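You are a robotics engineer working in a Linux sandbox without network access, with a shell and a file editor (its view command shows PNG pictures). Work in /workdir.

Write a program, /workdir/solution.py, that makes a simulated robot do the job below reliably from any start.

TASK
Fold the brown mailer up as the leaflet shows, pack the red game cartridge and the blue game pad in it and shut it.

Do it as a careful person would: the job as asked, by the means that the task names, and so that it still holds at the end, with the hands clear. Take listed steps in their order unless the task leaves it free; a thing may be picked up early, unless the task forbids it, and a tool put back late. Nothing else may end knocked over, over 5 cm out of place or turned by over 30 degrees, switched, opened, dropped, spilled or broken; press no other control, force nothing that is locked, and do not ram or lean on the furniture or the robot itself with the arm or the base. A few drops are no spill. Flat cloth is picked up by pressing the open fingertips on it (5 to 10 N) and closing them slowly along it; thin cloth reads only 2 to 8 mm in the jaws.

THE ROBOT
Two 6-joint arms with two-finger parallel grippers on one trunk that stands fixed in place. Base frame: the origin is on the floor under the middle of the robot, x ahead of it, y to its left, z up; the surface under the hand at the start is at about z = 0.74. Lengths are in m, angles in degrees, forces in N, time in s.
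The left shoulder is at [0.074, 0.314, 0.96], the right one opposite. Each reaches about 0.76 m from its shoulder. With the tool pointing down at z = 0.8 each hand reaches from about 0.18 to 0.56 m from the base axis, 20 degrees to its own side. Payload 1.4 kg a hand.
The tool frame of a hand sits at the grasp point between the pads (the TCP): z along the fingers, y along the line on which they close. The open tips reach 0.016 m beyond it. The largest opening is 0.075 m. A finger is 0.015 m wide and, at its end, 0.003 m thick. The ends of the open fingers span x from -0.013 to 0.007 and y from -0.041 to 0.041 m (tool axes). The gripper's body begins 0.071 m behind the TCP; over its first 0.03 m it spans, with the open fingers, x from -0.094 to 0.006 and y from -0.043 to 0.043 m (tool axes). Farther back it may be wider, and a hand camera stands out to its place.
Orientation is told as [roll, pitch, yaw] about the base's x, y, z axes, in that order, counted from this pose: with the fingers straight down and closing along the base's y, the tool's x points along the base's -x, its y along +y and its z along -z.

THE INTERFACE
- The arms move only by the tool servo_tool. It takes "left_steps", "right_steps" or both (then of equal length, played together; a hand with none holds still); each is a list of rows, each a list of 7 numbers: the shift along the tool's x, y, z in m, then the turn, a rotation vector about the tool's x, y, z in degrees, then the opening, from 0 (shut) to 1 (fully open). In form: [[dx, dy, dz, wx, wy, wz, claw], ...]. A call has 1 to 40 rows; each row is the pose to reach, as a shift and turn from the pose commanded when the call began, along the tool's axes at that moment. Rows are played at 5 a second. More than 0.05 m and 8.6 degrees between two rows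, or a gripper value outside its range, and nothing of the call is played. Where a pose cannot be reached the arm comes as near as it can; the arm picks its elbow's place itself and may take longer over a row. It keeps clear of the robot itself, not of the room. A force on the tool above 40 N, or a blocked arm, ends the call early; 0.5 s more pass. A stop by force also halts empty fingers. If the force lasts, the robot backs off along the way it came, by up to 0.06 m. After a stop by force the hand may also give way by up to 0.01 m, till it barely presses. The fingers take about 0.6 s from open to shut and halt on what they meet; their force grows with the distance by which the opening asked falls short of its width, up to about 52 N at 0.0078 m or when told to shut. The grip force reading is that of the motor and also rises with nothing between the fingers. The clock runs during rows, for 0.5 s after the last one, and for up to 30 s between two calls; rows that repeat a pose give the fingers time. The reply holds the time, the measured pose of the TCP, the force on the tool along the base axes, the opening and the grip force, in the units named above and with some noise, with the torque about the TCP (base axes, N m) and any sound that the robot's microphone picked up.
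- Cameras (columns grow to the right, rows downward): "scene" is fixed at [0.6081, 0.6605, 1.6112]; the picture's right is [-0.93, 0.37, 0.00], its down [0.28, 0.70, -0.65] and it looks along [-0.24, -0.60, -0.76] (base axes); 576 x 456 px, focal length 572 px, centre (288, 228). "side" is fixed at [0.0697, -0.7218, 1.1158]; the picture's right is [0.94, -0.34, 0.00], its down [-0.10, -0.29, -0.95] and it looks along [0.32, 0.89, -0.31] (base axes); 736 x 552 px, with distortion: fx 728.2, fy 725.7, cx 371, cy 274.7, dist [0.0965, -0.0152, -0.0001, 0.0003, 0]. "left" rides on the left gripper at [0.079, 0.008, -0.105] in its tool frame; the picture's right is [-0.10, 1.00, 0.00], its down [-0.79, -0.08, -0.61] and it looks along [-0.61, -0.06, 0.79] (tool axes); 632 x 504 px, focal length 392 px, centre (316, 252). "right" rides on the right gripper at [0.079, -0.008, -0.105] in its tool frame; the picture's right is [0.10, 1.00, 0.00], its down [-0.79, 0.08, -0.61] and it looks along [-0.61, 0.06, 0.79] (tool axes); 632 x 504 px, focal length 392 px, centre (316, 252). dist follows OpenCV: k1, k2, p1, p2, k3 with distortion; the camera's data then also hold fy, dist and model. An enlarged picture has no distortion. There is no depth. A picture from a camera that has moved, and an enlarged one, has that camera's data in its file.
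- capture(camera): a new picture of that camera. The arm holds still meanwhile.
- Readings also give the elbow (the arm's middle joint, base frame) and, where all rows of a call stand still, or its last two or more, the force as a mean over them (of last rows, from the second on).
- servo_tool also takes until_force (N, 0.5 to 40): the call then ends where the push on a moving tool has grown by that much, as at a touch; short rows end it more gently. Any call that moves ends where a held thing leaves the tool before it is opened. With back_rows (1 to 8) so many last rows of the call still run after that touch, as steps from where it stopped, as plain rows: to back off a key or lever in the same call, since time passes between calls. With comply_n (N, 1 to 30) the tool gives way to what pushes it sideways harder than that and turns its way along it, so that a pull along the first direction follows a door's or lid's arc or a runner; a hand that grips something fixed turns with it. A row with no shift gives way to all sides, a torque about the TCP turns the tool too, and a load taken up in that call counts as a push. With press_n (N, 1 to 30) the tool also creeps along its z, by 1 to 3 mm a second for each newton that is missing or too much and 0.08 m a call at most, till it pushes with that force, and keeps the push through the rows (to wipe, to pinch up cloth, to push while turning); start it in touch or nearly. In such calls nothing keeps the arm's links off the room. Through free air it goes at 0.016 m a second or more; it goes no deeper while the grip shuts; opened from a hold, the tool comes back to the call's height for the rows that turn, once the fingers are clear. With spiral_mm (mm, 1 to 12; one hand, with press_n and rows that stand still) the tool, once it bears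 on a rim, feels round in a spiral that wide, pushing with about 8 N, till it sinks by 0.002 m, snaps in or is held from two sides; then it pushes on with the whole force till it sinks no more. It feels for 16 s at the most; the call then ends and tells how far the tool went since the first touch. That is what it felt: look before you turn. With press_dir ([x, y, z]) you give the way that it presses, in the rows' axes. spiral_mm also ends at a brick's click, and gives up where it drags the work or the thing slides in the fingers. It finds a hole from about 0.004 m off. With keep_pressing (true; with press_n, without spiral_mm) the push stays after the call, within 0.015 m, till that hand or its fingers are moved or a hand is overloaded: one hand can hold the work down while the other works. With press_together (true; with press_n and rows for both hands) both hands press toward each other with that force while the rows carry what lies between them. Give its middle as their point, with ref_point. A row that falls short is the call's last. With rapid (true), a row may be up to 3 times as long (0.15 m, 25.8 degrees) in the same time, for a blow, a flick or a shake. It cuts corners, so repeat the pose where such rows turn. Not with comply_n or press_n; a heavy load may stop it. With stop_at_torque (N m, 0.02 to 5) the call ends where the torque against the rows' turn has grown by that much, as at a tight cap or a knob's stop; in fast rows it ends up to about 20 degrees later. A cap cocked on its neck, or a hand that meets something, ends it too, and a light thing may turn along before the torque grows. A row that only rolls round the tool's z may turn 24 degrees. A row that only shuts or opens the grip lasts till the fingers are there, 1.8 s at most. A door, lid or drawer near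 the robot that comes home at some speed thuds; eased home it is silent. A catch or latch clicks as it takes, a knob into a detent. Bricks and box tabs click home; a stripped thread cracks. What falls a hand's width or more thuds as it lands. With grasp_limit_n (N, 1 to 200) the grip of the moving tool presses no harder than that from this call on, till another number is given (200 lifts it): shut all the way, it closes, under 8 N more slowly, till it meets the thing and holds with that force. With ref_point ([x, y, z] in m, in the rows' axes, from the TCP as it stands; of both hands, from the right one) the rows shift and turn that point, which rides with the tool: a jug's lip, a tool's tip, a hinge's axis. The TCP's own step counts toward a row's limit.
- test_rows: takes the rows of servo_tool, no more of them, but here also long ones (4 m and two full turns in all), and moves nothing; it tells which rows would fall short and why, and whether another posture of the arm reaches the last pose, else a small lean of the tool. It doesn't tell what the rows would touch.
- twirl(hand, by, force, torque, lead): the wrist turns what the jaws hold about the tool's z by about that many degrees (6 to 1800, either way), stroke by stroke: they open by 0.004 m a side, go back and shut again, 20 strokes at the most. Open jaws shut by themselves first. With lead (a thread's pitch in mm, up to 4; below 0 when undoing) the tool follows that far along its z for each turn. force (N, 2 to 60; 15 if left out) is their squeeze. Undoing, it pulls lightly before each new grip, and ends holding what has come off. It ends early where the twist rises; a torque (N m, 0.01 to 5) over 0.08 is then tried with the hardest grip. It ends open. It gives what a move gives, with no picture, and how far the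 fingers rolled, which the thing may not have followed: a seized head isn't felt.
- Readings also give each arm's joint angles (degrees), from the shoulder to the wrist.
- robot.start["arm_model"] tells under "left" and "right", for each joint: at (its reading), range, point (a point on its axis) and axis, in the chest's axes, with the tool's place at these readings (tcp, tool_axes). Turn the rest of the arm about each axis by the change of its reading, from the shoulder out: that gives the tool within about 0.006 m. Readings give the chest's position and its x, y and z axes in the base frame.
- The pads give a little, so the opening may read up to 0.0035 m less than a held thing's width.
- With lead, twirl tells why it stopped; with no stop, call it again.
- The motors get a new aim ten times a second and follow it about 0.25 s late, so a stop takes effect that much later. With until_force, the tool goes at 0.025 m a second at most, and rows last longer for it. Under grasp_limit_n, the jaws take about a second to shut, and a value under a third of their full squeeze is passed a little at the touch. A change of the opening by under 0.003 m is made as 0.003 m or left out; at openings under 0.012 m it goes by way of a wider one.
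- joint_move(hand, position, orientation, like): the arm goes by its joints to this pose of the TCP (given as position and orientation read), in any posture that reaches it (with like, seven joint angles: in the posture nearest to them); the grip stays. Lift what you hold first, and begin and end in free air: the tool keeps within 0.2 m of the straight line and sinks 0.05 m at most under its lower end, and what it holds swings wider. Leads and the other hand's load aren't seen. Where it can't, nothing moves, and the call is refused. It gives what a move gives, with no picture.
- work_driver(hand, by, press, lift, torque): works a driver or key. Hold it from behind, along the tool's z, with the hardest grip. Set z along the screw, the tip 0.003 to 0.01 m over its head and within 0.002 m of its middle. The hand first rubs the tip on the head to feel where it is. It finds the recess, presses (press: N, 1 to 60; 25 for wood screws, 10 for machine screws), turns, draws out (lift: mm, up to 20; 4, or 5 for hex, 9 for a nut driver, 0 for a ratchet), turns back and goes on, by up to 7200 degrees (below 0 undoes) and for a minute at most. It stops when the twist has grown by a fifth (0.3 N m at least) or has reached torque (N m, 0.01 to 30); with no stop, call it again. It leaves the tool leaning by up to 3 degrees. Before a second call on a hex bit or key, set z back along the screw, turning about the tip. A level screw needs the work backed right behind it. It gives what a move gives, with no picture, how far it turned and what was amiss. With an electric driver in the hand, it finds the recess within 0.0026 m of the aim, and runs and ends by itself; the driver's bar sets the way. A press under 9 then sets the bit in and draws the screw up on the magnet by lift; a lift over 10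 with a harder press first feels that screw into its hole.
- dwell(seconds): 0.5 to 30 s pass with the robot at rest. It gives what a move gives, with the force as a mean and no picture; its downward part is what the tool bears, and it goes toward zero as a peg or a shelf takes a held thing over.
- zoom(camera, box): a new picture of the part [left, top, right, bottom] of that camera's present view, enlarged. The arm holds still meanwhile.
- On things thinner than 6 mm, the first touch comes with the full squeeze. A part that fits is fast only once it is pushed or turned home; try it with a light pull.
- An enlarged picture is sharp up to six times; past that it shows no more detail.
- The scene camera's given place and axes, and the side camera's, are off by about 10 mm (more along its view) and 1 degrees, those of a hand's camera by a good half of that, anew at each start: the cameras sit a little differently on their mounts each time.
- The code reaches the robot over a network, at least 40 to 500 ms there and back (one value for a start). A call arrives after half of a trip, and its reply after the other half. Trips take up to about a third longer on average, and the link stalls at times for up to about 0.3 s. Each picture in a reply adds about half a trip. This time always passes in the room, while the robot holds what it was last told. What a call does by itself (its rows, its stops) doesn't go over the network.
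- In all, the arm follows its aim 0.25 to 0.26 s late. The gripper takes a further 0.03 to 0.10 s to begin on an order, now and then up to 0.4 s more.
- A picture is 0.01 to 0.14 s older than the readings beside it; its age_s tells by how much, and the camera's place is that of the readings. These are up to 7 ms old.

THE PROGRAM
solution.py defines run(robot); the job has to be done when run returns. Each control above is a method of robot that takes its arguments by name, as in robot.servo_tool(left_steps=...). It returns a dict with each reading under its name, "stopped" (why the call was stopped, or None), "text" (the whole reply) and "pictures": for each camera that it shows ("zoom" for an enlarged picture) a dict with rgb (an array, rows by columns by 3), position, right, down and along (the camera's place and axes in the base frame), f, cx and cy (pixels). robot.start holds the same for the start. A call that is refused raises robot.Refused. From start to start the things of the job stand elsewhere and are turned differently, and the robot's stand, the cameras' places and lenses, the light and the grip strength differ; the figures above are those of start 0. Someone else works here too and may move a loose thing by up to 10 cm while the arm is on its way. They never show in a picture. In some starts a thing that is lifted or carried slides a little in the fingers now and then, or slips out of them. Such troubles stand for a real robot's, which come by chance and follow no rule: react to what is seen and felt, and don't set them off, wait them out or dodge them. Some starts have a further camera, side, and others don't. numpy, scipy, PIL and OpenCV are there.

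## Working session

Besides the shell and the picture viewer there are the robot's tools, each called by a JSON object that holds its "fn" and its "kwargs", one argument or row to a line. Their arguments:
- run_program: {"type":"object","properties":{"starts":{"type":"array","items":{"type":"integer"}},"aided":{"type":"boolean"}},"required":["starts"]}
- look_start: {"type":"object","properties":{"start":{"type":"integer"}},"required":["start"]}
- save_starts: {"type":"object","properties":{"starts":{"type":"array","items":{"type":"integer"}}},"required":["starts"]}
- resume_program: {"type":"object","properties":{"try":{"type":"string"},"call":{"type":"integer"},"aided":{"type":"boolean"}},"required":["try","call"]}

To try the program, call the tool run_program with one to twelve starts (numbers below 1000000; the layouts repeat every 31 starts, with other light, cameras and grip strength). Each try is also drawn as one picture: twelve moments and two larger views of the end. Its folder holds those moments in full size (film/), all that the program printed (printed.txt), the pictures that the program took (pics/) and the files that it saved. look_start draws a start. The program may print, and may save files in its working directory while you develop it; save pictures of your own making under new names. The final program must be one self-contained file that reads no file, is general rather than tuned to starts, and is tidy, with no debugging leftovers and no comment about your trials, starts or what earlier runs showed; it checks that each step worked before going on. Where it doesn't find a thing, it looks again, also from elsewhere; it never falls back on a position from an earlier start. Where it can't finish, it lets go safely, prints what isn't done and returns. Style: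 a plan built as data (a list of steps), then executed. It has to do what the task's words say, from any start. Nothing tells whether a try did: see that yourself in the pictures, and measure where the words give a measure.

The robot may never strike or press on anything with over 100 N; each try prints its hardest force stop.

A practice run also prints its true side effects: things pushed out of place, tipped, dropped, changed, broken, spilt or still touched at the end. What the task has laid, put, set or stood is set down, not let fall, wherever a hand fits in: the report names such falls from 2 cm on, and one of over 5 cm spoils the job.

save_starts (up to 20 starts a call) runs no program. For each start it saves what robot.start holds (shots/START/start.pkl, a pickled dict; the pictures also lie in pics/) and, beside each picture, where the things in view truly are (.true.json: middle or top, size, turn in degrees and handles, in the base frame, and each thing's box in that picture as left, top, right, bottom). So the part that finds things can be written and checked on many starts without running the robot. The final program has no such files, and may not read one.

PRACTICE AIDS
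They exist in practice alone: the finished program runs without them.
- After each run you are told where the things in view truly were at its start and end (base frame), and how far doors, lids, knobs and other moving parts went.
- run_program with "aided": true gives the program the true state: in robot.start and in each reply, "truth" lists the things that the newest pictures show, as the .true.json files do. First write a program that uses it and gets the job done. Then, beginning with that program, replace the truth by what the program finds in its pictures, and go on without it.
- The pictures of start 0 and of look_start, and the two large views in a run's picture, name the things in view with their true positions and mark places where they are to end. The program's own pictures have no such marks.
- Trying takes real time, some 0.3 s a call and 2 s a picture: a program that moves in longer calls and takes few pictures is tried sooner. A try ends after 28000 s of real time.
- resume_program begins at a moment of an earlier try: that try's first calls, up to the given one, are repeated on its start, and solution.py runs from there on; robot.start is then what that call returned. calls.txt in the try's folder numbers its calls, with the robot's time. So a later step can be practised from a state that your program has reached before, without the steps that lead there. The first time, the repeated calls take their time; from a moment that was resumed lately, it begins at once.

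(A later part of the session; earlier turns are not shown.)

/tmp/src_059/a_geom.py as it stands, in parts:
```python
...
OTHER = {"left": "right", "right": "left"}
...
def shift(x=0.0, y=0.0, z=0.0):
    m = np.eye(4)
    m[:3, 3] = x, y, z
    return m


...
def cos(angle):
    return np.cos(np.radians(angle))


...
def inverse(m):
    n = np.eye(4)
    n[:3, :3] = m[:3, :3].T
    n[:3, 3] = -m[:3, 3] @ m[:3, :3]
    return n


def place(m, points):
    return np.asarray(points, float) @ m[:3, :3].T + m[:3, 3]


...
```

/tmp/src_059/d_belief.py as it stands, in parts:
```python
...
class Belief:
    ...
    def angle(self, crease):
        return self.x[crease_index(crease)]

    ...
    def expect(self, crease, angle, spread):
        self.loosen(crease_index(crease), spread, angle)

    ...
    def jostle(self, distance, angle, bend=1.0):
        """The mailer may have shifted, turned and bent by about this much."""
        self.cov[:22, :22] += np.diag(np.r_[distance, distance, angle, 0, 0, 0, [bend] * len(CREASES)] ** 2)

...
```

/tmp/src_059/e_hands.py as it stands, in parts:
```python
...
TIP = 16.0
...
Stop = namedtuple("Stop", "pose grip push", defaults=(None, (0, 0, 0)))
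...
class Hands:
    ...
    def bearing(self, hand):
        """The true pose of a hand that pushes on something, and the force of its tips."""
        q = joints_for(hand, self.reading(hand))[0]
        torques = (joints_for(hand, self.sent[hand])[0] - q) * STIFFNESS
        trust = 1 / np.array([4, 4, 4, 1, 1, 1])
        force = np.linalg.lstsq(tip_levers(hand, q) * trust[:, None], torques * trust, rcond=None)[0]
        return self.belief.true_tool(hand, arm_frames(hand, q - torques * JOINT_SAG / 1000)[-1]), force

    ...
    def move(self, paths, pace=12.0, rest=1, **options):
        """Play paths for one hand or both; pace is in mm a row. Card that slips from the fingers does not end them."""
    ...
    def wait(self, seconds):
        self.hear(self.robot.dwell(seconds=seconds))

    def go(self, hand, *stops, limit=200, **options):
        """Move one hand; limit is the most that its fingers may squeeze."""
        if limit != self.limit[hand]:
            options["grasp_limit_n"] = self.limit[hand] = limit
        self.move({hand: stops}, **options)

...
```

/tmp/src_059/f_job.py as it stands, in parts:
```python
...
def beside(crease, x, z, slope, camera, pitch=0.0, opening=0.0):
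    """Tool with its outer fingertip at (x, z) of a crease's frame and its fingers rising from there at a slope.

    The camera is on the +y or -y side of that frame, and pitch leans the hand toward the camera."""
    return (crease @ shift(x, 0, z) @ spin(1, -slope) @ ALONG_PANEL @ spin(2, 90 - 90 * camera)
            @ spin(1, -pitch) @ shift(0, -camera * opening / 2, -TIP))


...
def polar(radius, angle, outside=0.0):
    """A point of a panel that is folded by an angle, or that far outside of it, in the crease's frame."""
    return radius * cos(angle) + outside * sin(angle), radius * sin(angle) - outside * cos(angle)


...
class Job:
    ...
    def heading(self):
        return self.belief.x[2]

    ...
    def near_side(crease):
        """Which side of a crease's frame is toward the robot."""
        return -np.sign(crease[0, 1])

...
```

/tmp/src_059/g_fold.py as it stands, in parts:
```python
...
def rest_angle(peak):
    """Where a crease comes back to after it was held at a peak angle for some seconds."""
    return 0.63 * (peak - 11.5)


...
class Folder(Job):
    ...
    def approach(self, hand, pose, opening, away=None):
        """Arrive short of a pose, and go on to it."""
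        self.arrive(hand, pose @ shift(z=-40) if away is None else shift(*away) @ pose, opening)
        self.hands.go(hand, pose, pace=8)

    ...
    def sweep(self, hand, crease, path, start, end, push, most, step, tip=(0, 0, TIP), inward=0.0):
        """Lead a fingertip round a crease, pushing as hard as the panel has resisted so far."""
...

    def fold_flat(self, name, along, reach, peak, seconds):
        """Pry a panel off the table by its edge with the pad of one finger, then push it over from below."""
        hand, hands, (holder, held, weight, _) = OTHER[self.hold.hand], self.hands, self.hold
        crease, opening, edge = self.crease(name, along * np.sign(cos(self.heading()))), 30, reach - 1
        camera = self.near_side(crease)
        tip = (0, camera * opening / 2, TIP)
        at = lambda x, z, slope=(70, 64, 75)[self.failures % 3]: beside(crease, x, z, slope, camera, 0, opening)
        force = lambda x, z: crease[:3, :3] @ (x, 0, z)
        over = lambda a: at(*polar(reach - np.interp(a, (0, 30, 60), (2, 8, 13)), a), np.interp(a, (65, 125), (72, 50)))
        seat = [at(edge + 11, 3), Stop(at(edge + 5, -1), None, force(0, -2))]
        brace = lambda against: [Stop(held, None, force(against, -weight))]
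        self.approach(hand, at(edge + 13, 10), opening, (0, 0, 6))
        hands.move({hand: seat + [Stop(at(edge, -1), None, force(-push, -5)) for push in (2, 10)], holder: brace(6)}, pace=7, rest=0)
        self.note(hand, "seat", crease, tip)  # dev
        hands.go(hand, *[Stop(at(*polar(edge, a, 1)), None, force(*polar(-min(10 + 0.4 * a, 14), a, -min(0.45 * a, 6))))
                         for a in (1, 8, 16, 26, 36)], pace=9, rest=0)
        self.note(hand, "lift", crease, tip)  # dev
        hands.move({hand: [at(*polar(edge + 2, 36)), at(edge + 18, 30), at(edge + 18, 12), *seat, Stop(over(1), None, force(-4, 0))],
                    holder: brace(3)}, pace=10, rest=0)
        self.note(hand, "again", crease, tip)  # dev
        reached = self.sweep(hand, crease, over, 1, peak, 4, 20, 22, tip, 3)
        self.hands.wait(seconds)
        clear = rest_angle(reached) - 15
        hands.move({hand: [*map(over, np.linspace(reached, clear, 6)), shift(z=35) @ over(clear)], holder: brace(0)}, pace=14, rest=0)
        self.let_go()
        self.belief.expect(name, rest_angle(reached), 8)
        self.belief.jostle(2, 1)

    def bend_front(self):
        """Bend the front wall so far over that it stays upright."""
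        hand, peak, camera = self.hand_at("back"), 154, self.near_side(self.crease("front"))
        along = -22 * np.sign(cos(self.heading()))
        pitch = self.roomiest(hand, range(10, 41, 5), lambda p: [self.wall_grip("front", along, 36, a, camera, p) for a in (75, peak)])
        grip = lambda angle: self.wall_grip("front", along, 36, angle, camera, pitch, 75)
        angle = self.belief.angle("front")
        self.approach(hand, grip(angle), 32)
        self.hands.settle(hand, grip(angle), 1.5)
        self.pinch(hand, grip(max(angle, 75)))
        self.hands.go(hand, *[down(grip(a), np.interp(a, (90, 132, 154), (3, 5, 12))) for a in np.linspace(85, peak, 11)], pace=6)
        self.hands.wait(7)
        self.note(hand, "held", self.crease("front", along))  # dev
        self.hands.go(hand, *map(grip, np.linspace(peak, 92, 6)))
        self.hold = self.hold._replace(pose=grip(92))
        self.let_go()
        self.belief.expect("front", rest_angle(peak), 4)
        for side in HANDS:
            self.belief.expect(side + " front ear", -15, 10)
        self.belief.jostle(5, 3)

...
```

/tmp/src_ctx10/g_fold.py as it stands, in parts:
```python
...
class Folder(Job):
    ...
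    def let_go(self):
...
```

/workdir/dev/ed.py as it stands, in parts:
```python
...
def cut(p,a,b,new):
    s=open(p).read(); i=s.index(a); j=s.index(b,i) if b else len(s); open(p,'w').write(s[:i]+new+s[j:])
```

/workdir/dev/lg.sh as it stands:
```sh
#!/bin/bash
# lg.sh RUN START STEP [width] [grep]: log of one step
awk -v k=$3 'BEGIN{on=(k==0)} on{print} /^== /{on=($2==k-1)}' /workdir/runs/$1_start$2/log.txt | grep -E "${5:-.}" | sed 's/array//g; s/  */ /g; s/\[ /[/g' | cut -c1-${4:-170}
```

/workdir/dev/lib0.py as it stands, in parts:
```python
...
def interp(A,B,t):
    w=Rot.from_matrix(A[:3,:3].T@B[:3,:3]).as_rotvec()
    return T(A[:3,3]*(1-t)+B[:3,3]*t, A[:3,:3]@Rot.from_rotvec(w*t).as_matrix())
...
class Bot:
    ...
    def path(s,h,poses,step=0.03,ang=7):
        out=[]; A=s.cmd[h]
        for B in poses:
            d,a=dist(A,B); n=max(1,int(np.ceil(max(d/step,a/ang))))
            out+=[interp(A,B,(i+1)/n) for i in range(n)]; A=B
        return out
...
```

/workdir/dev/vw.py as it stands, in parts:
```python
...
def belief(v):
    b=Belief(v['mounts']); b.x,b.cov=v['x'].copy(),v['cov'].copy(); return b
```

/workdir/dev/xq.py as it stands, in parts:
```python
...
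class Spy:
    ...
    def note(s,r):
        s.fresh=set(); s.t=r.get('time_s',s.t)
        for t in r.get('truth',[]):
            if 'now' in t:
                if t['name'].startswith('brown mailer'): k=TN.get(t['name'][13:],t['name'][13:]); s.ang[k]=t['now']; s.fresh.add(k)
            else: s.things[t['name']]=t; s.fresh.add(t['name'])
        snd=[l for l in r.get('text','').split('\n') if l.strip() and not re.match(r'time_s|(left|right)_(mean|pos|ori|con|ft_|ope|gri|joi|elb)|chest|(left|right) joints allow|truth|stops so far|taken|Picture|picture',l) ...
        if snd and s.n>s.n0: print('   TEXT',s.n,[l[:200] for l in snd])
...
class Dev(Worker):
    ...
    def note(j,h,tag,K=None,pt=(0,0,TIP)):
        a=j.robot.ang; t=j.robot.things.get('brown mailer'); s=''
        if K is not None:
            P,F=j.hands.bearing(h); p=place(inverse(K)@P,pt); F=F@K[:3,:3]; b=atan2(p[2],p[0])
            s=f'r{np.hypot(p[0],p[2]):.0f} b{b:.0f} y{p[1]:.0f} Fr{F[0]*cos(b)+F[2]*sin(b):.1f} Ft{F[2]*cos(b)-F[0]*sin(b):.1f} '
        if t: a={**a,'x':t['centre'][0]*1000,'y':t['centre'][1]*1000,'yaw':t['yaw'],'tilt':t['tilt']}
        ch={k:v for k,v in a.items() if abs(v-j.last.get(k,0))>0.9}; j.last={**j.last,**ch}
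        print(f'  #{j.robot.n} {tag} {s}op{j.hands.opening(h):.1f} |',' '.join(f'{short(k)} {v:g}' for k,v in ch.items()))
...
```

{"fn": "run_program", "kwargs": {
  "starts": [83,112,82,67],
  "aided": true
}}

```text
start 83: the program ran to its end; ended at 308 s after 199 calls; force stops 0; side effects: none; picture: runs/061_start83/film.png
truly, at the start (base frame, m): brown mailer middle [0.489, -0.01, 0.741], turned 168.0 degrees; red game cartridge middle [0.323, 0.312, 0.748], turned 149.0 degrees; brown mailer inside top [0.488, -0.014, 0.743], turned 168.0 degrees; blue game pad middle [0.477, -0.34, 0.748], turned -41.0 degrees; brown mailer right lid wing middle [0.366, -0.142, 0.741], turned to 0.0 degrees (shut 90.0, open 0.0); brown mailer right back ear middle [0.374, -0.064, 0.741], turned to 0.0 degrees (shut 90.0, open 0.0); brown mailer right wall top middle [0.348, 0.02, 0.741], turned to -0.0 degrees (shut 90.0, open 0.0); brown mailer right inner wall middle [0.317, 0.027, 0.741], turned to -0.0 degrees (shut 90.0, open 0.0); brown mailer right outer wall middle [0.379, 0.014, 0.741], turned to -0.0 degrees (shut 90.0, open 0.0); brown mailer lid middle [0.457, -0.161, 0.741], turned to -0.0 degrees (shut 90.0, open 0.0); brown mailer back wall middle [0.473, -0.086, 0.741], turned to -0.0 degrees (shut 90.0, open 0.0); brown mailer right front ear middle [0.406, 0.086, 0.741], turned to -0.0 degrees (shut 90.0, open 0.0); brown mailer tuck flap middle [0.442, -0.232, 0.741], turned to -0.0 degrees (shut 90.0, open 0.0); brown mailer left lid wing middle [0.548, -0.18, 0.741], turned to 0.0 degrees (shut 90.0, open 0.0); brown mailer front wall middle [0.505, 0.066, 0.741], turned to 0.0 degrees (shut 90.0, open 0.0); brown mailer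 left back ear middle [0.572, -0.106, 0.741], turned to 0.0 degrees (shut 90.0, open 0.0)
truly, at the end (base frame, m): brown mailer middle [0.363, 0.016, 0.742], turned -179.0 degrees; red game cartridge middle [0.34, 0.355, 0.748], turned 123.0 degrees; brown mailer inside top [0.363, 0.012, 0.743], turned -179.0 degrees; blue game pad middle [0.459, -0.354, 0.748], turned -86.0 degrees; brown mailer tuck flap middle [0.368, -0.211, 0.744], turned to 4.9 degrees (shut 90.0, open 0.0); brown mailer right lid wing middle [0.273, -0.14, 0.742], turned to 0.2 degrees (shut 90.0, open 0.0); brown mailer lid middle [0.366, -0.138, 0.742], turned to 0.1 degrees (shut 90.0, open 0.0); brown mailer left lid wing middle [0.459, -0.136, 0.742], turned to 0.1 degrees (shut 90.0, open 0.0); brown mailer right front ear middle [0.26, 0.089, 0.749], turned to 0.0 degrees (shut 90.0, open 0.0); brown mailer right back ear middle [0.263, -0.063, 0.742], turned to 0.3 degrees (shut 90.0, open 0.0); brown mailer back wall middle [0.365, -0.062, 0.742], turned to -0.1 degrees (shut 90.0, open 0.0); brown mailer front wall middle [0.361, 0.093, 0.749], turned to 15.7 degrees (shut 90.0, open 0.0); brown mailer left back ear middle [0.466, -0.058, 0.742], turned to 0.2 degrees (shut 90.0, open 0.0); brown mailer left front ear middle [0.463, 0.094, 0.749], turned to 0.0 degrees (shut 90.0, open 0.0); brown mailer right outer wall middle [0.25, 0.014, 0.742], turned to 0.1 degrees (shut 90.0, open 0.0); brown mailer right wall top middle [0.218, 0.013, 0.742], turned to -0.0 degrees (shut 90.0, open 0.0)
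truly, parts that move: brown mailer right lid wing turns from 90 (shut) to 0 (open) degrees: 0 at the start, 0 to 0.2 on the way, 0.2 at the end; brown mailer right back ear turns from 90 (shut) to 0 (open) degrees: 0 at the start, 0 to 0.3 on the way, 0.3 at the end; brown mailer right wall top turns from 90 (shut) to 0 (open) degrees: -0 at the start, -0 to -0 on the way, -0 at the end; brown mailer right inner wall turns from 90 (shut) to 0 (open) degrees: -0 at the start, -0 to -0 on the way, -0 at the end; brown mailer right outer wall turns from 90 (shut) to 0 (open) degrees: -0 at the start, -0 to 0.1 on the way, 0.1 at the end; brown mailer lid turns from 90 (shut) to 0 (open) degrees: -0 at the start, -0.1 to 0.7 on the way, 0.1 at the end; brown mailer back wall turns from 90 (shut) to 0 (open) degrees: -0 at the start, -0.1 to 0.1 on the way, -0.1 at the end; brown mailer right front ear turns from 90 (shut) to 0 (open) degrees: -0 at the start, -0.1 to -0 on the way, 0 at the end
ok 4

start 112: the program ran to its end; ended at 286 s after 168 calls; force stops 0; side effects: none; picture: runs/061_start112/film.png
truly, at the start (base frame, m): brown mailer middle [0.414, -0.121, 0.741], turned 15.0 degrees; red game cartridge middle [0.396, 0.212, 0.748], turned -127.0 degrees; brown mailer inside top [0.413, -0.117, 0.743], turned 15.0 degrees; blue game pad middle [0.356, -0.405, 0.748], turned 168.0 degrees; brown mailer left lid wing middle [0.284, 0.005, 0.741], turned to 0.0 degrees (shut 90.0, open 0.0); brown mailer left front ear middle [0.336, -0.221, 0.741], turned to -0.0 degrees (shut 90.0, open 0.0); brown mailer left wall top middle [0.274, -0.158, 0.741], turned to -0.0 degrees (shut 90.0, open 0.0); brown mailer left outer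 wall middle [0.305, -0.15, 0.741], turned to -0.0 degrees (shut 90.0, open 0.0); brown mailer left inner wall middle [0.243, -0.166, 0.741], turned to -0.0 degrees (shut 90.0, open 0.0); brown mailer left back ear middle [0.296, -0.073, 0.741], turned to 0.0 degrees (shut 90.0, open 0.0); brown mailer lid middle [0.374, 0.029, 0.741], turned to -0.0 degrees (shut 90.0, open 0.0); brown mailer tuck flap middle [0.355, 0.099, 0.741], turned to -0.0 degrees (shut 90.0, open 0.0); brown mailer front wall middle [0.434, -0.196, 0.741], turned to 0.0 degrees (shut 90.0, open 0.0); brown mailer back wall middle [0.394, -0.045, 0.741], turned to -0.0 degrees (shut 90.0, open 0.0); brown mailer right lid wing middle [0.464, 0.052, 0.741], turned to 0.0 degrees (shut 90.0, open 0.0); brown mailer right back ear middle [0.492, -0.021, 0.741], turned to 0.0 degrees (shut 90.0, open 0.0)
truly, at the end (base frame, m): brown mailer middle [0.35, -0.009, 0.742], turned 2.0 degrees; red game cartridge middle [0.445, 0.336, 0.748], turned -90.0 degrees; brown mailer inside top [0.349, -0.005, 0.743], turned 2.0 degrees; blue game pad middle [0.356, -0.405, 0.748], turned 168.0 degrees; brown mailer tuck flap middle [0.34, 0.217, 0.744], turned to 5.2 degrees (shut 90.0, open 0.0); brown mailer left lid wing middle [0.25, 0.141, 0.742], turned to 0.4 degrees (shut 90.0, open 0.0); brown mailer lid middle [0.343, 0.145, 0.741], turned to 0.0 degrees (shut 90.0, open 0.0); brown mailer right lid wing middle [0.436, 0.149, 0.742], turned to 0.1 degrees (shut 90.0, open 0.0); brown mailer left front ear middle [0.252, -0.09, 0.743], turned to 0.0 degrees (shut 90.0, open 0.0); brown mailer front wall middle [0.353, -0.087, 0.743], turned to 3.9 degrees (shut 90.0, open 0.0); brown mailer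 back wall middle [0.346, 0.069, 0.742], turned to -0.0 degrees (shut 90.0, open 0.0); brown mailer left back ear middle [0.245, 0.063, 0.742], turned to 0.3 degrees (shut 90.0, open 0.0); brown mailer right front ear middle [0.454, -0.081, 0.743], turned to 0.1 degrees (shut 90.0, open 0.0); brown mailer right back ear middle [0.447, 0.071, 0.742], turned to 0.2 degrees (shut 90.0, open 0.0); brown mailer left outer wall middle [0.237, -0.014, 0.742], turned to 0.1 degrees (shut 90.0, open 0.0); brown mailer left wall top middle [0.205, -0.016, 0.742], turned to -0.0 degrees (shut 90.0, open 0.0)
truly, parts that move: brown mailer left lid wing turns from 90 (shut) to 0 (open) degrees: 0 at the start, 0 to 0.4 on the way, 0.4 at the end; brown mailer left front ear turns from 90 (shut) to 0 (open) degrees: -0 at the start, -0.1 to -0 on the way, 0 at the end; brown mailer left wall top turns from 90 (shut) to 0 (open) degrees: -0 at the start, -0 to -0 on the way, -0 at the end; brown mailer left outer wall turns from 90 (shut) to 0 (open) degrees: -0 at the start, -0 to 0.1 on the way, 0.1 at the end; brown mailer left inner wall turns from 90 (shut) to 0 (open) degrees: -0 at the start, -0 to -0 on the way, -0 at the end; brown mailer left back ear turns from 90 (shut) to 0 (open) degrees: 0 at the start, 0 to 0.3 on the way, 0.3 at the end; brown mailer lid turns from 90 (shut) to 0 (open) degrees: -0 at the start, -0 to 2 on the way, 0 at the end; brown mailer tuck flap turns from 90 (shut) to 0 (open) degrees: -0 at the start, -0 to 19.7 on the way, 5.2 at the end
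ok 4

start 82: the program ran to its end; ended at 354 s after 189 calls; force stops 0; side effects: none; picture: runs/061_start82/film.png
truly, at the start (base frame, m): brown mailer middle [0.368, 0.044, 0.741], turned 68.0 degrees; red game cartridge middle [0.555, 0.196, 0.748], turned -163.0 degrees; brown mailer inside top [0.365, 0.046, 0.743], turned 68.0 degrees; blue game pad middle [0.42, -0.369, 0.748], turned -49.0 degrees; brown mailer right lid wing middle [0.26, 0.188, 0.741], turned to 0.0 degrees (shut 90.0, open 0.0); brown mailer right back ear middle [0.335, 0.167, 0.741], turned to 0.0 degrees (shut 90.0, open 0.0); brown mailer right inner wall middle [0.434, 0.208, 0.741], turned to -0.0 degrees (shut 90.0, open 0.0); brown mailer right wall top middle [0.423, 0.179, 0.741], turned to -0.0 degrees (shut 90.0, open 0.0); brown mailer left inner wall middle [0.302, -0.119, 0.741], turned to -0.0 degrees (shut 90.0, open 0.0); brown mailer right outer wall middle [0.41, 0.149, 0.741], turned to -0.0 degrees (shut 90.0, open 0.0); brown mailer tuck flap middle [0.158, 0.129, 0.741], turned to -0.0 degrees (shut 90.0, open 0.0); folded yellow t-shirt middle [0.536, 0.725, 0.771], turned -89.0 degrees; folded yellow t-shirt middle [0.528, 0.717, 0.75], turned -91.0 degrees; brown mailer left wall top middle [0.314, -0.09, 0.741], turned to -0.0 degrees (shut 90.0, open 0.0); brown mailer lid middle [0.225, 0.102, 0.741], turned to -0.0 degrees (shut 90.0, open 0.0)
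truly, at the end (base frame, m): brown mailer middle [0.375, 0.01, 0.742], turned 3.0 degrees; red game cartridge middle [0.521, 0.354, 0.748], turned -88.0 degrees; brown mailer inside top [0.375, 0.014, 0.743], turned 3.0 degrees; blue game pad middle [0.42, -0.369, 0.748], turned -49.0 degrees; brown mailer tuck flap middle [0.363, 0.236, 0.746], turned to 9.8 degrees (shut 90.0, open 0.0); brown mailer left lid wing middle [0.274, 0.159, 0.742], turned to 0.2 degrees (shut 90.0, open 0.0); brown mailer lid middle [0.367, 0.164, 0.742], turned to 0.0 degrees (shut 90.0, open 0.0); brown mailer right lid wing middle [0.459, 0.169, 0.742], turned to 0.3 degrees (shut 90.0, open 0.0); brown mailer left front ear middle [0.278, -0.072, 0.742], turned to 0.0 degrees (shut 90.0, open 0.0); brown mailer left back ear middle [0.27, 0.081, 0.742], turned to 0.2 degrees (shut 90.0, open 0.0); brown mailer back wall middle [0.371, 0.088, 0.742], turned to -0.0 degrees (shut 90.0, open 0.0); brown mailer front wall middle [0.379, -0.068, 0.742], turned to -0.0 degrees (shut 90.0, open 0.0); brown mailer right back ear middle [0.472, 0.092, 0.742], turned to 0.2 degrees (shut 90.0, open 0.0); brown mailer right front ear middle [0.48, -0.061, 0.742], turned to 0.1 degrees (shut 90.0, open 0.0); brown mailer left outer wall middle [0.263, 0.004, 0.742], turned to 0.0 degrees (shut 90.0, open 0.0); brown mailer left wall top middle [0.23, 0.002, 0.742], turned to -0.0 degrees (shut 90.0, open 0.0)
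truly, parts that move: brown mailer right lid wing turns from 90 (shut) to 0 (open) degrees: 0 at the start, -0.1 to 0.3 on the way, 0.3 at the end; brown mailer right back ear turns from 90 (shut) to 0 (open) degrees: 0 at the start, 0 to 0.2 on the way, 0.2 at the end; brown mailer right inner wall turns from 90 (shut) to 0 (open) degrees: -0 at the start, -0 to -0 on the way, 0 at the end; brown mailer right wall top turns from 90 (shut) to 0 (open) degrees: -0 at the start, -0 to -0 on the way, -0 at the end; brown mailer left inner wall turns from 90 (shut) to 0 (open) degrees: -0 at the start, -0 to -0 on the way, -0 at the end; brown mailer right outer wall turns from 90 (shut) to 0 (open) degrees: -0 at the start, -0 to -0 on the way, 0 at the end; brown mailer tuck flap turns from 90 (shut) to 0 (open) degrees: -0 at the start, -0 to 31.2 on the way, 9.8 at the end; brown mailer left wall top turns from 90 (shut) to 0 (open) degrees: -0 at the start, -0 to -0 on the way, -0 at the end
ok 4

start 67: the program ran to its end; ended at 314 s after 198 calls; force stops 0; side effects: none; picture: runs/061_start67/film.png
truly, at the start (base frame, m): brown mailer middle [0.294, -0.028, 0.741], turned -103.0 degrees; red game cartridge middle [0.41, 0.248, 0.748], turned -61.0 degrees; brown mailer inside top [0.298, -0.029, 0.743], turned -103.0 degrees; blue game pad middle [0.48, -0.279, 0.748], turned -91.0 degrees; brown mailer right inner wall middle [0.255, -0.2, 0.741], turned to -0.0 degrees (shut 90.0, open 0.0); folded yellow t-shirt middle [0.486, 0.725, 0.771], turned -89.0 degrees; brown mailer left inner wall middle [0.334, 0.144, 0.741], turned to -0.0 degrees (shut 90.0, open 0.0); folded yellow t-shirt middle [0.478, 0.717, 0.75],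 turned -91.0 degrees; purple motor driver middle [0.448, -0.86, 0.751], turned -81.0 degrees; brown mailer right wall top middle [0.262, -0.169, 0.741], turned to -0.0 degrees (shut 90.0, open 0.0); brown mailer left wall top middle [0.327, 0.113, 0.741], turned to -0.0 degrees (shut 90.0, open 0.0); brown mailer right back ear middle [0.347, -0.144, 0.741], turned to 0.0 degrees (shut 90.0, open 0.0); brown mailer right lid wing middle [0.424, -0.153, 0.741], turned to 0.0 degrees (shut 90.0, open 0.0); brown mailer right outer wall middle [0.269, -0.138, 0.741], turned to -0.0 degrees (shut 90.0, open 0.0); brown mailer left front ear middle [0.242, 0.088, 0.741], turned to -0.0 degrees (shut 90.0, open 0.0)
truly, at the end (base frame, m): brown mailer middle [0.367, 0.019, 0.742], turned -178.0 degrees; red game cartridge middle [0.407, 0.36, 0.748], turned -88.0 degrees; brown mailer inside top [0.367, 0.015, 0.743], turned -178.0 degrees; blue game pad middle [0.481, -0.332, 0.748], turned -87.0 degrees; brown mailer tuck flap middle [0.376, -0.208, 0.746], turned to 9.3 degrees (shut 90.0, open 0.0); brown mailer right lid wing middle [0.28, -0.139, 0.742], turned to 0.2 degrees (shut 90.0, open 0.0); brown mailer lid middle [0.373, -0.135, 0.741], turned to 0.0 degrees (shut 90.0, open 0.0); brown mailer left lid wing middle [0.466, -0.131, 0.742], turned to 0.1 degrees (shut 90.0, open 0.0); brown mailer right front ear middle [0.262, 0.091, 0.745], turned to 0.1 degrees (shut 90.0, open 0.0); brown mailer right back ear middle [0.269, -0.062, 0.742], turned to 0.2 degrees (shut 90.0, open 0.0); brown mailer back wall middle [0.37, -0.059, 0.742], turned to -0.0 degrees (shut 90.0, open 0.0); brown mailer front wall middle [0.364, 0.096, 0.745], turned to 6.5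 degrees (shut 90.0, open 0.0); brown mailer left back ear middle [0.471, -0.053, 0.742], turned to 0.1 degrees (shut 90.0, open 0.0); brown mailer left front ear middle [0.465, 0.099, 0.745], turned to 0.0 degrees (shut 90.0, open 0.0); brown mailer right outer wall middle [0.254, 0.014, 0.742], turned to 0.0 degrees (shut 90.0, open 0.0); brown mailer right wall top middle [0.222, 0.013, 0.742], turned to 0.0 degrees (shut 90.0, open 0.0)
truly, parts that move: brown mailer right inner wall turns from 90 (shut) to 0 (open) degrees: -0 at the start, -0 to -0 on the way, -0 at the end; brown mailer left inner wall turns from 90 (shut) to 0 (open) degrees: -0 at the start, -0 to -0 on the way, -0 at the end; brown mailer right wall top turns from 90 (shut) to 0 (open) degrees: -0 at the start, -0 to -0 on the way, 0 at the end; brown mailer left wall top turns from 90 (shut) to 0 (open) degrees: -0 at the start, -0 to 0.4 on the way, 0.3 at the end; brown mailer right back ear turns from 90 (shut) to 0 (open) degrees: 0 at the start, 0 to 0.2 on the way, 0.2 at the end; brown mailer right lid wing turns from 90 (shut) to 0 (open) degrees: 0 at the start, -0.2 to 0.2 on the way, 0.2 at the end; brown mailer right outer wall turns from 90 (shut) to 0 (open) degrees: -0 at the start, -0 to -0 on the way, 0 at the end; brown mailer left front ear turns from 90 (shut) to 0 (open) degrees: -0 at the start, -0.1 to 0.1 on the way, 0 at the end
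ok 4
```

```bash
cd /workdir; for s in 83 112 82 67; do echo == $s; grep -E "VAR|  seat|  [0-9]+ tip|TROUBLE" runs/061_start$s/log.txt | tr '\n' ' ' | sed 's/VAR/\n/g; s/  */ /g; s/\[ /[/g; s/ tip//g; s/ (the readings[^)]*)//' | cut -c1-220; echo; done
```

```text
== 83

 fr 75 7 seat [56.2 -2.1] [-6.7 -4.1] -0.0 12 [24. 23.2] [-2.2 2.3] 0.0 
 fr 78 7 seat [57.3 -2. ] [-7. -4.4] 0.0 12 [56.6 11. ] [-8. 3.5] 13.9 
 fr 81 7 seat [57.8 -2. ] [-7.1 -4.6] 0.0 12 [56.4 13.1] [-8.3 2.4] 15.3 
 fr 84 7 seat [57.1 -1.8] [-7. -4.6] -0.0 12 [56.4 11.9] [-8. 3.1] 14.3 
 fr 75 5 seat [57.2 -1.6] [-5.1 -4.6] -0.0 12 [23.9 25.9] [-0.8 1.3] 0.5 
 fr 78 5 seat [57.1 -1.4] [-4.9 -4.7] 0.4 12 [56.2 11.9] [-6.1 3.5] 14.3 
 fr 81 5 seat [57.2 -1.5] [-4.9 -4.7] 0.6 12 [55.9 12.6] [-6.2 3. ] 15.0 
 fr 84 5 seat [57.4 -1.6] [-4.9 -4.7] 0.3 12 [45.5 14. ] [-4.1 3.1] 1.1 
 fr 78 9 seat [57.6 -1.4] [-9.1 -4.8] 0.8 12 [56.5 12.4] [-10.1 2.4] 15.8 
 fr 79 7 seat [56.5 -1.3] [-7. -4.7] 2.4 16 [54.7 14.4] [-8.1 3.3] 19.2 22 [52.6 19.9] [-8.3 2.6] 24.6 28 [50. 24.5] [-8.4 2.1] 30.0 34 [46. 31.2] [-8.5 0.6] 37.7 
 fl 79 6 seat [51.5 -1.7] [-6.1 -4.6] 0.0 16 [50.1 11.7] [-7.2 4.1] 13.1 22 [49.2 16.4] [-7.8 3.6] 17.9 28 [47.3 20.9] [-8. 3.1] 23.4 34 [2.2 30.7] [-0.3 1. ] 4.9 

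== 112

 fr 75 7 seat [57.2 -0.3] [-7.2 -5.3] -0.0 12 [56.5 11.6] [-8.2 3.1] 12.4 
 fr 78 7 seat [57.8 0. ] [-7.4 -5.6] -0.0 12 [57.5 11.2] [-8.2 3.4] 12.2 
 fr 81 7 seat [57. -0.3] [-7.2 -5.4] -0.0 12 [56.8 11.4] [-8.2 3.2] 12.5 
 fr 84 7 seat [56.7 -0.7] [-7. -5.1] -0.0 12 [56.2 11.3] [-7.8 3.5] 12.8 
 fr 75 5 seat [57.2 0.2] [-5.4 -5.6] 0.0 12 [34.3 19.7] [-2. 2.5] -0.0 
 fr 78 5 seat [56.9 0.2] [-5.3 -5.7] -0.0 12 [29.4 21.7] [-1.4 1.8] -0.0 
 fr 81 5 seat [57.2 0.1] [-5.3 -5.7] -0.0 12 [30.9 18.6] [-1.5 2.8] -0.0 
 fr 84 5 seat [57. -0.6] [-5.1 -5.3] -0.0 12 [34.4 17.1] [-2.3 2.5] -0.0 
 fr 78 9 seat [57.3 -0. ] [-9.3 -5.5] -0.0 12 [57.1 12.1] [-10.3 2.4] 12.9 
 fr 79 7 seat [57. -0.1] [-7.3 -5.5] -0.0 16 [56.2 14. ] [-8.3 3.4] 14.9 22 [54.4 19.3] [-8.6 2.6] 20.2 28 [9.4 34.8] [-0.9 2.3] 3.8 34 [1.9 41.3] [0. 1.8] 3.8 
 fl 79 6 seat [51.3 -2.9] [-5.9 -3.7] 0.1 16 [49.9 13.6] [-7.4 2.9] 14.6 22 [48.6 18.7] [-7.8 2.1] 19.7 28 [19.3 24.1] [-2.6 2.5] 5.2 34 [0.7 31.8] [0.1 0.8] 5.2 

== 82

 fr 75 7 seat [57.4 -1.3] [-7. -4.8] 0.0 12 [56.7 12.7] [-8.7 2.5] 12.9 
 fr 78 7 seat [56.7 -1.2] [-7. -4.9] -0.0 12 [56.6 11.2] [-8.2 3.5] 11.6 
 fr 81 7 seat [56.8 -1.2] [-7. -4.7] 0.0 12 [56.8 10.6] [-8. 3.8] 11.4 
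 fr 84 7 seat [56.4 -1.4] [-6.9 -4.8] 0.0 12 [56.5 10.7] [-8. 3.7] 11.6 
 fr 75 5 seat [57.2 -1. ] [-5. -4.9] -0.0 12 [34.2 18.7] [-2.3 3.4] -0.0 
 fr 78 5 seat [55.8 -0.3] [-4.9 -5.2] -0.0 12 [27.9 21.9] [-1.9 2.1] -0.0 
 fr 81 5 seat [56. -1.] [-4.9 -4.8] 0.0 12 [55.9 12.4] [-6.3 3.2] 12.6 
 fr 84 5 seat [55.8 -1.2] [-4.8 -4.7] -0.0 12 [55.5 12.8] [-6.2 3.1] 12.7 
 fr 78 9 seat [56.7 -1.5] [-8.9 -4.5] 0.1 12 [55.9 13. ] [-10.4 2.2] 14.3 
 fr 79 7 seat [55.5 -1. ] [-6.9 -4.8] 0.0 16 [13.2 29.7] [-1.6 1.6] -0.0 22 [3.3 38.7] [-0.6 0.6] -0.0 28 [0.7 42.6] [-0.3 0.5] -0.0 34 [-4. 47.4] [-0. 0.3] -0.0 
 fl 79 6 seat [50.6 -0.2] [-6.2 -5.5] -0.0 16 [49.2 12.6] [-7.1 3.6] 14.1 22 [47.5 16.7] [-7.3 3.4] 18.6 28 [45.6 21.7] [-7.7 2.5] 24.8 34 [43. 26.9] [-8. 1.4] 31.2 

== 67

 fr 75 7 seat [57.3 -1.1] [-7.1 -4.8] -0.0 12 [56.4 12.1] [-8.2 3. ] 13.5 
 fr 78 7 seat [56.7 -0.9] [-7.1 -5. ] 0.0 12 [56.4 10.9] [-7.9 3.6] 12.9 
 fr 81 7 seat [57.5 -1.4] [-7.1 -4.7] -0.0 12 [56.9 10.3] [-7.9 4. ] 12.3 
 fr 84 7 seat [57.2 -1.4] [-7. -4.7] -0.0 12 [56.3 11.6] [-8. 3.3] 13.4 
 fr 75 5 seat [57.1 -0.6] [-5.1 -5.2] -0.0 12 [56.4 11.1] [-6.1 3.9] 12.7 
 fr 78 5 seat [56.4 -0.9] [-4.9 -4.9] -0.0 12 [55.9 11.3] [-6.1 4. ] 12.2 
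 fr 81 5 seat [56.9 -0.6] [-5. -5.1] -0.0 12 [56.3 10.5] [-5.9 4.4] 11.8 
 fr 84 5 seat [56.5 -1.1] [-5. -5.] -0.0 12 [56.2 11.2] [-6. 3.9] 12.7 
 fr 78 9 seat [57.4 -1. ] [-9. -4.9] -0.0 12 [57.1 10.4] [-10. 3.4] 12.3 
 fr 79 7 seat [56.5 -0.9] [-6.9 -5. ] -0.0 16 [55.2 13.5] [-8.1 3.7] 15.1 22 [53.1 19.4] [-8.4 2.7] 21.6 28 [9. 37.] [-1.4 1.9] 6.5 34 [-0.2 44.3] [-0.2 1.1] 6.5 
 fl 79 6 seat [51.1 0.1] [-6.3 -5.7] 0.1 16 [50. 12.3] [-7.2 3.7] 12.2 22 [49.2 16.2] [-7.7 3.9] 16.0 28 [46.8 22.4] [-8. 2.2] 23.9 34 [43.7 28. ] [-8.1 0.6] 31.4 
```

```bash
cd /workdir && python3 - <<'E'
import sys; sys.path.insert(0,'dev')
from ed import *
cut('src/g_fold.py','''    def fold_flat(self''','''    def bend_front''',
'''    def fold_flat(self, name, along, reach, peak, seconds):
        """Pry a panel off the table by its edge with the pad of one finger, then push it over from below."""
        hand, hands, (holder, held, weight, _) = OTHER[self.hold.hand], self.hands, self.hold
        crease, opening, edge = self.crease(name, along * np.sign(cos(self.heading()))), 30, reach - 1
        camera = self.near_side(crease)
        tip = (0, camera * opening / 2, TIP)
        at = lambda x, z, slope=80: beside(crease, x, z, slope, camera, 0, opening)
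        force = lambda x, z: crease[:3, :3] @ (x, 0, z)
        over = lambda a: at(*polar(reach - np.interp(a, (0, 30, 60), (2, 8, 13)), a), np.interp(a, (65, 125), (72, 50)))
        seat = lambda slope: [at(edge + 13, 10, slope), at(edge + 11, 3, slope), Stop(at(edge + 5, -1, slope), None, force(0, -2))]
        lift = lambda a, push: Stop(at(*polar(edge, a, 1), 80 + a / 4), None, force(*polar(-push, a, -min(0.45 * a, 5.4))))
        brace = lambda against: [Stop(held, None, force(against, -weight))]
        self.approach(hand, at(edge + 13, 10), opening, (0, 0, 6))
        for push in (8.5, 10.5, 7, 9.5) if self.belief.angle(name) < 5 else ():
            hands.move({hand: seat(80) + [Stop(at(edge, -1), None, force(-part, -5)) for part in (2, push)], holder: brace(0.6 * push)},
                       pace=7, rest=0)
            self.note(hand, "seat", crease, tip)  # dev
            hands.go(hand, *[lift(a, push) for a in (1, 8, 12)], pace=8, rest=0)
            self.note(hand, "lift", crease, tip)  # dev
            on_edge = place(inverse(crease) @ hands.bearing(hand)[0], tip)[0] > edge - 8
            if on_edge:
                hands.go(hand, lift(21, push), lift(31, push), pace=8, rest=0)
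                self.note(hand, "lift", crease, tip)  # dev
            hands.go(hand, at(*polar(edge + 2, 31)), at(edge + 18, 28), rest=0)
            if on_edge:
                break
        hands.move({hand: [*seat(72), Stop(over(0), None, force(-4, -2))], holder: brace(3)}, pace=10, rest=0)
        self.note(hand, "again", crease, tip)  # dev
        reached = self.sweep(hand, crease, over, 1, peak, 4, 20, 22, tip, 3)
        self.hands.wait(seconds)
        clear = rest_angle(reached) - 15
        hands.move({hand: [*map(over, np.linspace(reached, clear, 6)), shift(z=35) @ over(clear)], holder: brace(0)}, pace=14, rest=0)
        self.let_go()
        self.belief.expect(name, rest_angle(reached), 8)
        self.belief.jostle(2, 1)

''')
E
dev/lg.sh 059 83 0 150 | tail -12; dev/lg.sh 059 83 3 150 | tail; dev/lg.sh 059 83 4 150 | grep see; dev/lg.sh 059 112 4 150 | grep see
```

```text
 see#11 l q0.97 d[1.1 -23.6 1.8] e[22.3 6. 3. ]
 see#13 l q0.97 d[1.1 -0.3 -0.5] e[23.5 5.8 2.6]
 see#16 r q0.97 d[-20.2 -26.5 -4.4] e[3.3 -20.7 -1.8]
 see#18 r q0.95 d[-0.3 -0.2 0.1] e[3. -20.9 -1.7]
== 0 find the mailer ck19 t=42 cpu=6 [489. -10. 168.] edge 226.0
 see#96 l q0.99 d[-0.3 -0.3 -0.2] e[4.9 -22.7 -2.7]
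 #98 drag [([-12.3, 7.3]), ([-8., -0.])] [([-2.7, 0.4, -4.5]), ([-1.7, 1.5, -5.6])] goal [360. 0. 180.] op0.0 | x 373 y 13 yaw -179
 #99 drag [([2.2, 1. ]), ([1.5, -2.1])] [([-1.7, 0.9, -1.4]), ([-1.6, 1. , -5.4])] goal [360. 0. 180.] op0.0 | x 365 y 16
 #99 drag [([2.2, 1. ]), ([1.5, -2.1])] [([-1.7, 0.9, -1.4]), ([-1.6, 1. , -5.4])] goal [360. 0. 180.] op0.0 | 
 see#103 l q0.99 d[10.3 -1.5 -1.9] e[4.4 -16.9 -2.9] POSE!
== 3 lay the blank across ck103 t=164 cpu=18 [364. 16. -179.] 
 see#106 l q1.0 d[0.9 -0.9 0.2] e[5.4 -17.9 -2.7]
 see#111 r q0.98 d[0.7 -1.5 0.2] e[5.1 -19.4 -2.5]
 see#113 r q0.99 d[-0.1 0.3 0.1] e[4.9 -19.1 -2.4]
 see#128 r q0.97 d[0.5 1.2 0.9] e[10.5 -19.9 -3.6] fla 29>32~1.0(32.5) POSE!
 see#60 r q1.0 d[-0.2 0.1 0.3] e[16.2 1.6 0.3]
 see#65 l q0.99 d[2.1 -0.6 -0.5] e[18.3 1. -0.1]
 see#67 l q0.99 d[0.3 0.4 0.1] e[18.6 1.3 -0.1]
 see#80 l q0.93 d[-0.9 -1.4 -1.7] e[23.7 1.9 1.2] fla 33>2~1.0(0.8) POSE!
 see#82 l q1.0 d[-1. -0.6 -0.1] e[22.7 1.3 1.1] fla 2>1~0.8(0.8) POSE!
 see#85 l q0.99 d[-1.5 -0.6 -0.6] e[21.1 0.7 0.5] fla 1>1~1.0(0.8)
 see#87 l q1.0 d[-0.3 -0.1 0.1] e[20.8 0.5 0.6] fla 1>1~0.8(0.8)
 see#91 l q0.98 d[-2.3 -0. -0.3] e[18.5 0.5 0.3]
 see#98 l q0.99 d[-4.1 -0.4 0. ] e[15.8 1.4 1. ]
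 see#103 r q0.99 d[0.5 -0.7 0.1] e[16.3 0.7 1.2]
 see#108 l q0.98 d[1.4 0.2 -0. ] e[17.7 0.9 1.1]
 see#123 l q0.93 d[-1.3 -0.9 -1.5] e[22.4 1.1 1.6] fla 31>32~0.9(32.6) POSE!
```

```bash
cd /workdir && grep -hE "q0\.[0-6]|q0\.7[0-4]? " runs/059_start*/log.txt -H | sed 's/runs.059_start//; s/.log.txt: *//; s/  */ /g' | cut -c1-150; grep -H "!" runs/059_start*/log.txt | sed 's/runs.059_start//; s/.log.txt: *//; s/  */ /g; s/d\[[^]]*\]//' | grep -vE "(Linnwal|Rinnwal|waltop) [^ ]*!" | cut -c1-140 | head -30
```

```text
103see#466 r q0.69 d[ 1. -0.2 -0.2] e[ 0.7 -6.8 -1.2]
112see#534 r q0.6 d[0. 0. 0.] e[15.9 0.6 1.4]
112see#536 r q0.14 d[0. 0. 0.] e[60.9 30.6 1.4]
112see#554 r q0.62 d[0. 0. 0.] e[17. -0.3 1.1] Rwin 98>98~3.2(80.3)!
113see#342 r q0.72 d[0.4 0.3 0.3] e[-12.6 -14.4 -3. ] Rfroear 84>89~1.1(87.3) Lfroear -24>-24~1.3(-9.6)!
84see#106 r q0.56 d[0. 0. 0.] e[-2.2 -0.4 -0.3]
84see#111 r q0.59 d[0. 0. 0.] e[-3.2 2.9 0.5]
84see#113 r q0.74 d[-0.2 1. 0.1] e[-3.4 3.9 0.6]
84see#259 r q0.74 d[ 0.6 0.9 -1.2] e[-2.2 3.4 0.3] Rbacear 84>82~0.7(82.6)
86see#117 r q0.62 d[0. 0. 0.] e[-2.9 2.1 0.4] Rfroear -0>-0~1.8(-10.1)!
86see#234 r q0.53 d[0. 0. 0.] e[-6.1 4.4 -0.3] Rfroear 84>84~8.0(87.2) Lfroear -24>-24~1.2(-7.8)!
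87see#255 r q0.73 d[ 0.6 0.4 -0. ] e[ 4.4 -14.6 -2. ] Routwal 90>90~0.5(89.5) Lfroear -24>-24~1.7(-17.5)!
88see#208 r q0.64 d[0. 0. 0.] e[-9. -3.7 -1.5] Rfroear 84>84~8.0(86.1) Lfroear -25>-25~1.3(-8.1)!
90see#219 r q0.7 d[ 0. -0. 0.1] e[-2.6 -0.4 -0.3] Rfroear 84>87~1.2(86.6) Lfroear -24>-24~1.2(-11.1)!
90see#354 l q0.57 d[0. 0. 0.] e[-2.2 0.6 -0.4] Loutwal 90>90~3.0(89.5)
90see#420 r q0.66 d[-0.2 1.1 0.1] e[-2.7 -2.2 -0.4] Rwin 92>97~0.8(94.6)
91see#288 l q0.72 d[ 0.1 -0. -0.3] e[ -1.7 -11.2 -1.7]
91see#460 r q0.55 d[0. 0. 0.] e[-2.5 -9.1 -1. ]
96see#428 r q0.7 d[0.3 1.2 0.2] e[-1.4 6.9 0.9] Rwin 92>102~0.8(99.3)
98see#498 r q0.74 d[ 2.3 -0.5 -0.1] e[ -3.4 -20.9 -3. ]
98see#503 r q0.55 d[0. 0. 0.] e[ -3.4 -20.9 -3. ]
103see#193 r q0.98  e[-1.9 -6.9 -0.8] Lfroear -24>-24~1.3(-13.5)!
103see#195 r q0.99  e[-1.9 -6.4 -0.8] Lfroear -24>-24~1.4(-13.4)!
103see#204 r q0.89  e[-2.6 -6.8 -1.5] Rfroear 84>89~1.2(87.4) Lfroear -24>-24~1.4(-11.5)!
103see#211 l q0.89  e[-0.5 -6.6 -1.4] Lfroear -24>-24~1.1(-18.5)!
103see#218 r q0.98  e[-0. -7.7 -1.2] Lfroear -24>-24~1.5(-18.5)!
103see#228 r q0.86  e[-1.5 -7.9 -0.8] Rbacear 84>86~0.7(85.1) Lfroear -24>-24~1.5(-18.5)!
103see#230 r q0.88  e[-1. -8.6 -1.1] Lfroear -24>-24~1.6(-18.5)!
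112see#80 l q0.93  e[23.7 1.9 1.2] fla 33>2~1.0(0.8) POSE!
112see#82 l q1.0  e[22.7 1.3 1.1] fla 2>1~0.8(0.8) POSE!
112see#123 l q0.93  e[22.4 1.1 1.6] fla 31>32~0.9(32.6) POSE!
112see#292 r q0.99  e[17.1 -0.3 0.6] Lfroear -24>-24~1.2(-12.1)!
112see#302 r q0.86  e[15.3 0.4 -0.2] Rfroear 84>88~1.1(87.1) Lfroear -24>-24~1.2(-10.9)!
112see#538 r q0.89  e[19.7 -0.4 0.8] Rwin 99>99~4.0(73.6)!
112see#554 r q0.62  e[17. -0.3 1.1] Rwin 98>98~3.2(80.3)!
112see#556 r q0.95  e[17.7 0. 1. ] Rwin 98>98~1.3(80.3)!
113see#330 r q1.0  e[-12. -13. -2.3] Lfroear -24>-24~1.2(-12.0)!
113see#332 r q1.0  e[-12. -12.7 -2.3] Lfroear -24>-24~1.3(-11.9)!
113see#342 r q0.72  e[-12.6 -14.4 -3. ] Rfroear 84>89~1.1(87.3) Lfroear -24>-24~1.3(-9.6)!
113see#348 l q0.89  e[-11.4 -13.1 -1.9] Lfroear -24>-24~1.1(-18.1)!
113see#355 r q0.93  e[-10.1 -15. -2.6] Lfroear -24>-24~1.6(-18.1)!
113see#365 r q0.86  e[-10.9 -15.1 -2. ] Rbacear 84>87~0.7(86.8) Lfroear -24>-24~1.6(-18.1)!
113see#367 r q0.89  e[-11. -16. -2.3] Lfroear -24>-24~1.6(-18.2)!
113see#402 r q0.95  e[ -9.9 -17.1 -1.6] Lfroear -24>-23~1.7(-18.2)!
83see#103 l q0.99  e[ 4.4 -16.9 -2.9] POSE!
83see#128 r q0.97  e[ 10.5 -19.9 -3.6] fla 29>32~1.0(32.5) POSE!
83see#217 l q0.84  e[ 3.9 -14.4 -2.4] fro 64>26~1.7(0.0)!
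84see#222 r q0.96  e[-5.6 5.3 0.7] Lfroear -26>-26~1.2(-10.7)!
84see#231 r q0.91  e[-5.4 4.5 -0.2] Rfroear 84>83~1.1(83.1) Lfroear -26>-26~1.2(-10.2)!
84see#240 l q0.89  e[-5.7 4.7 -0.2] Lfroear -26>-26~1.2(-18.9)!
84see#249 r q0.91  e[-4.9 3.4 0.5] Lfroear -26>-25~1.6(-18.9)!
```

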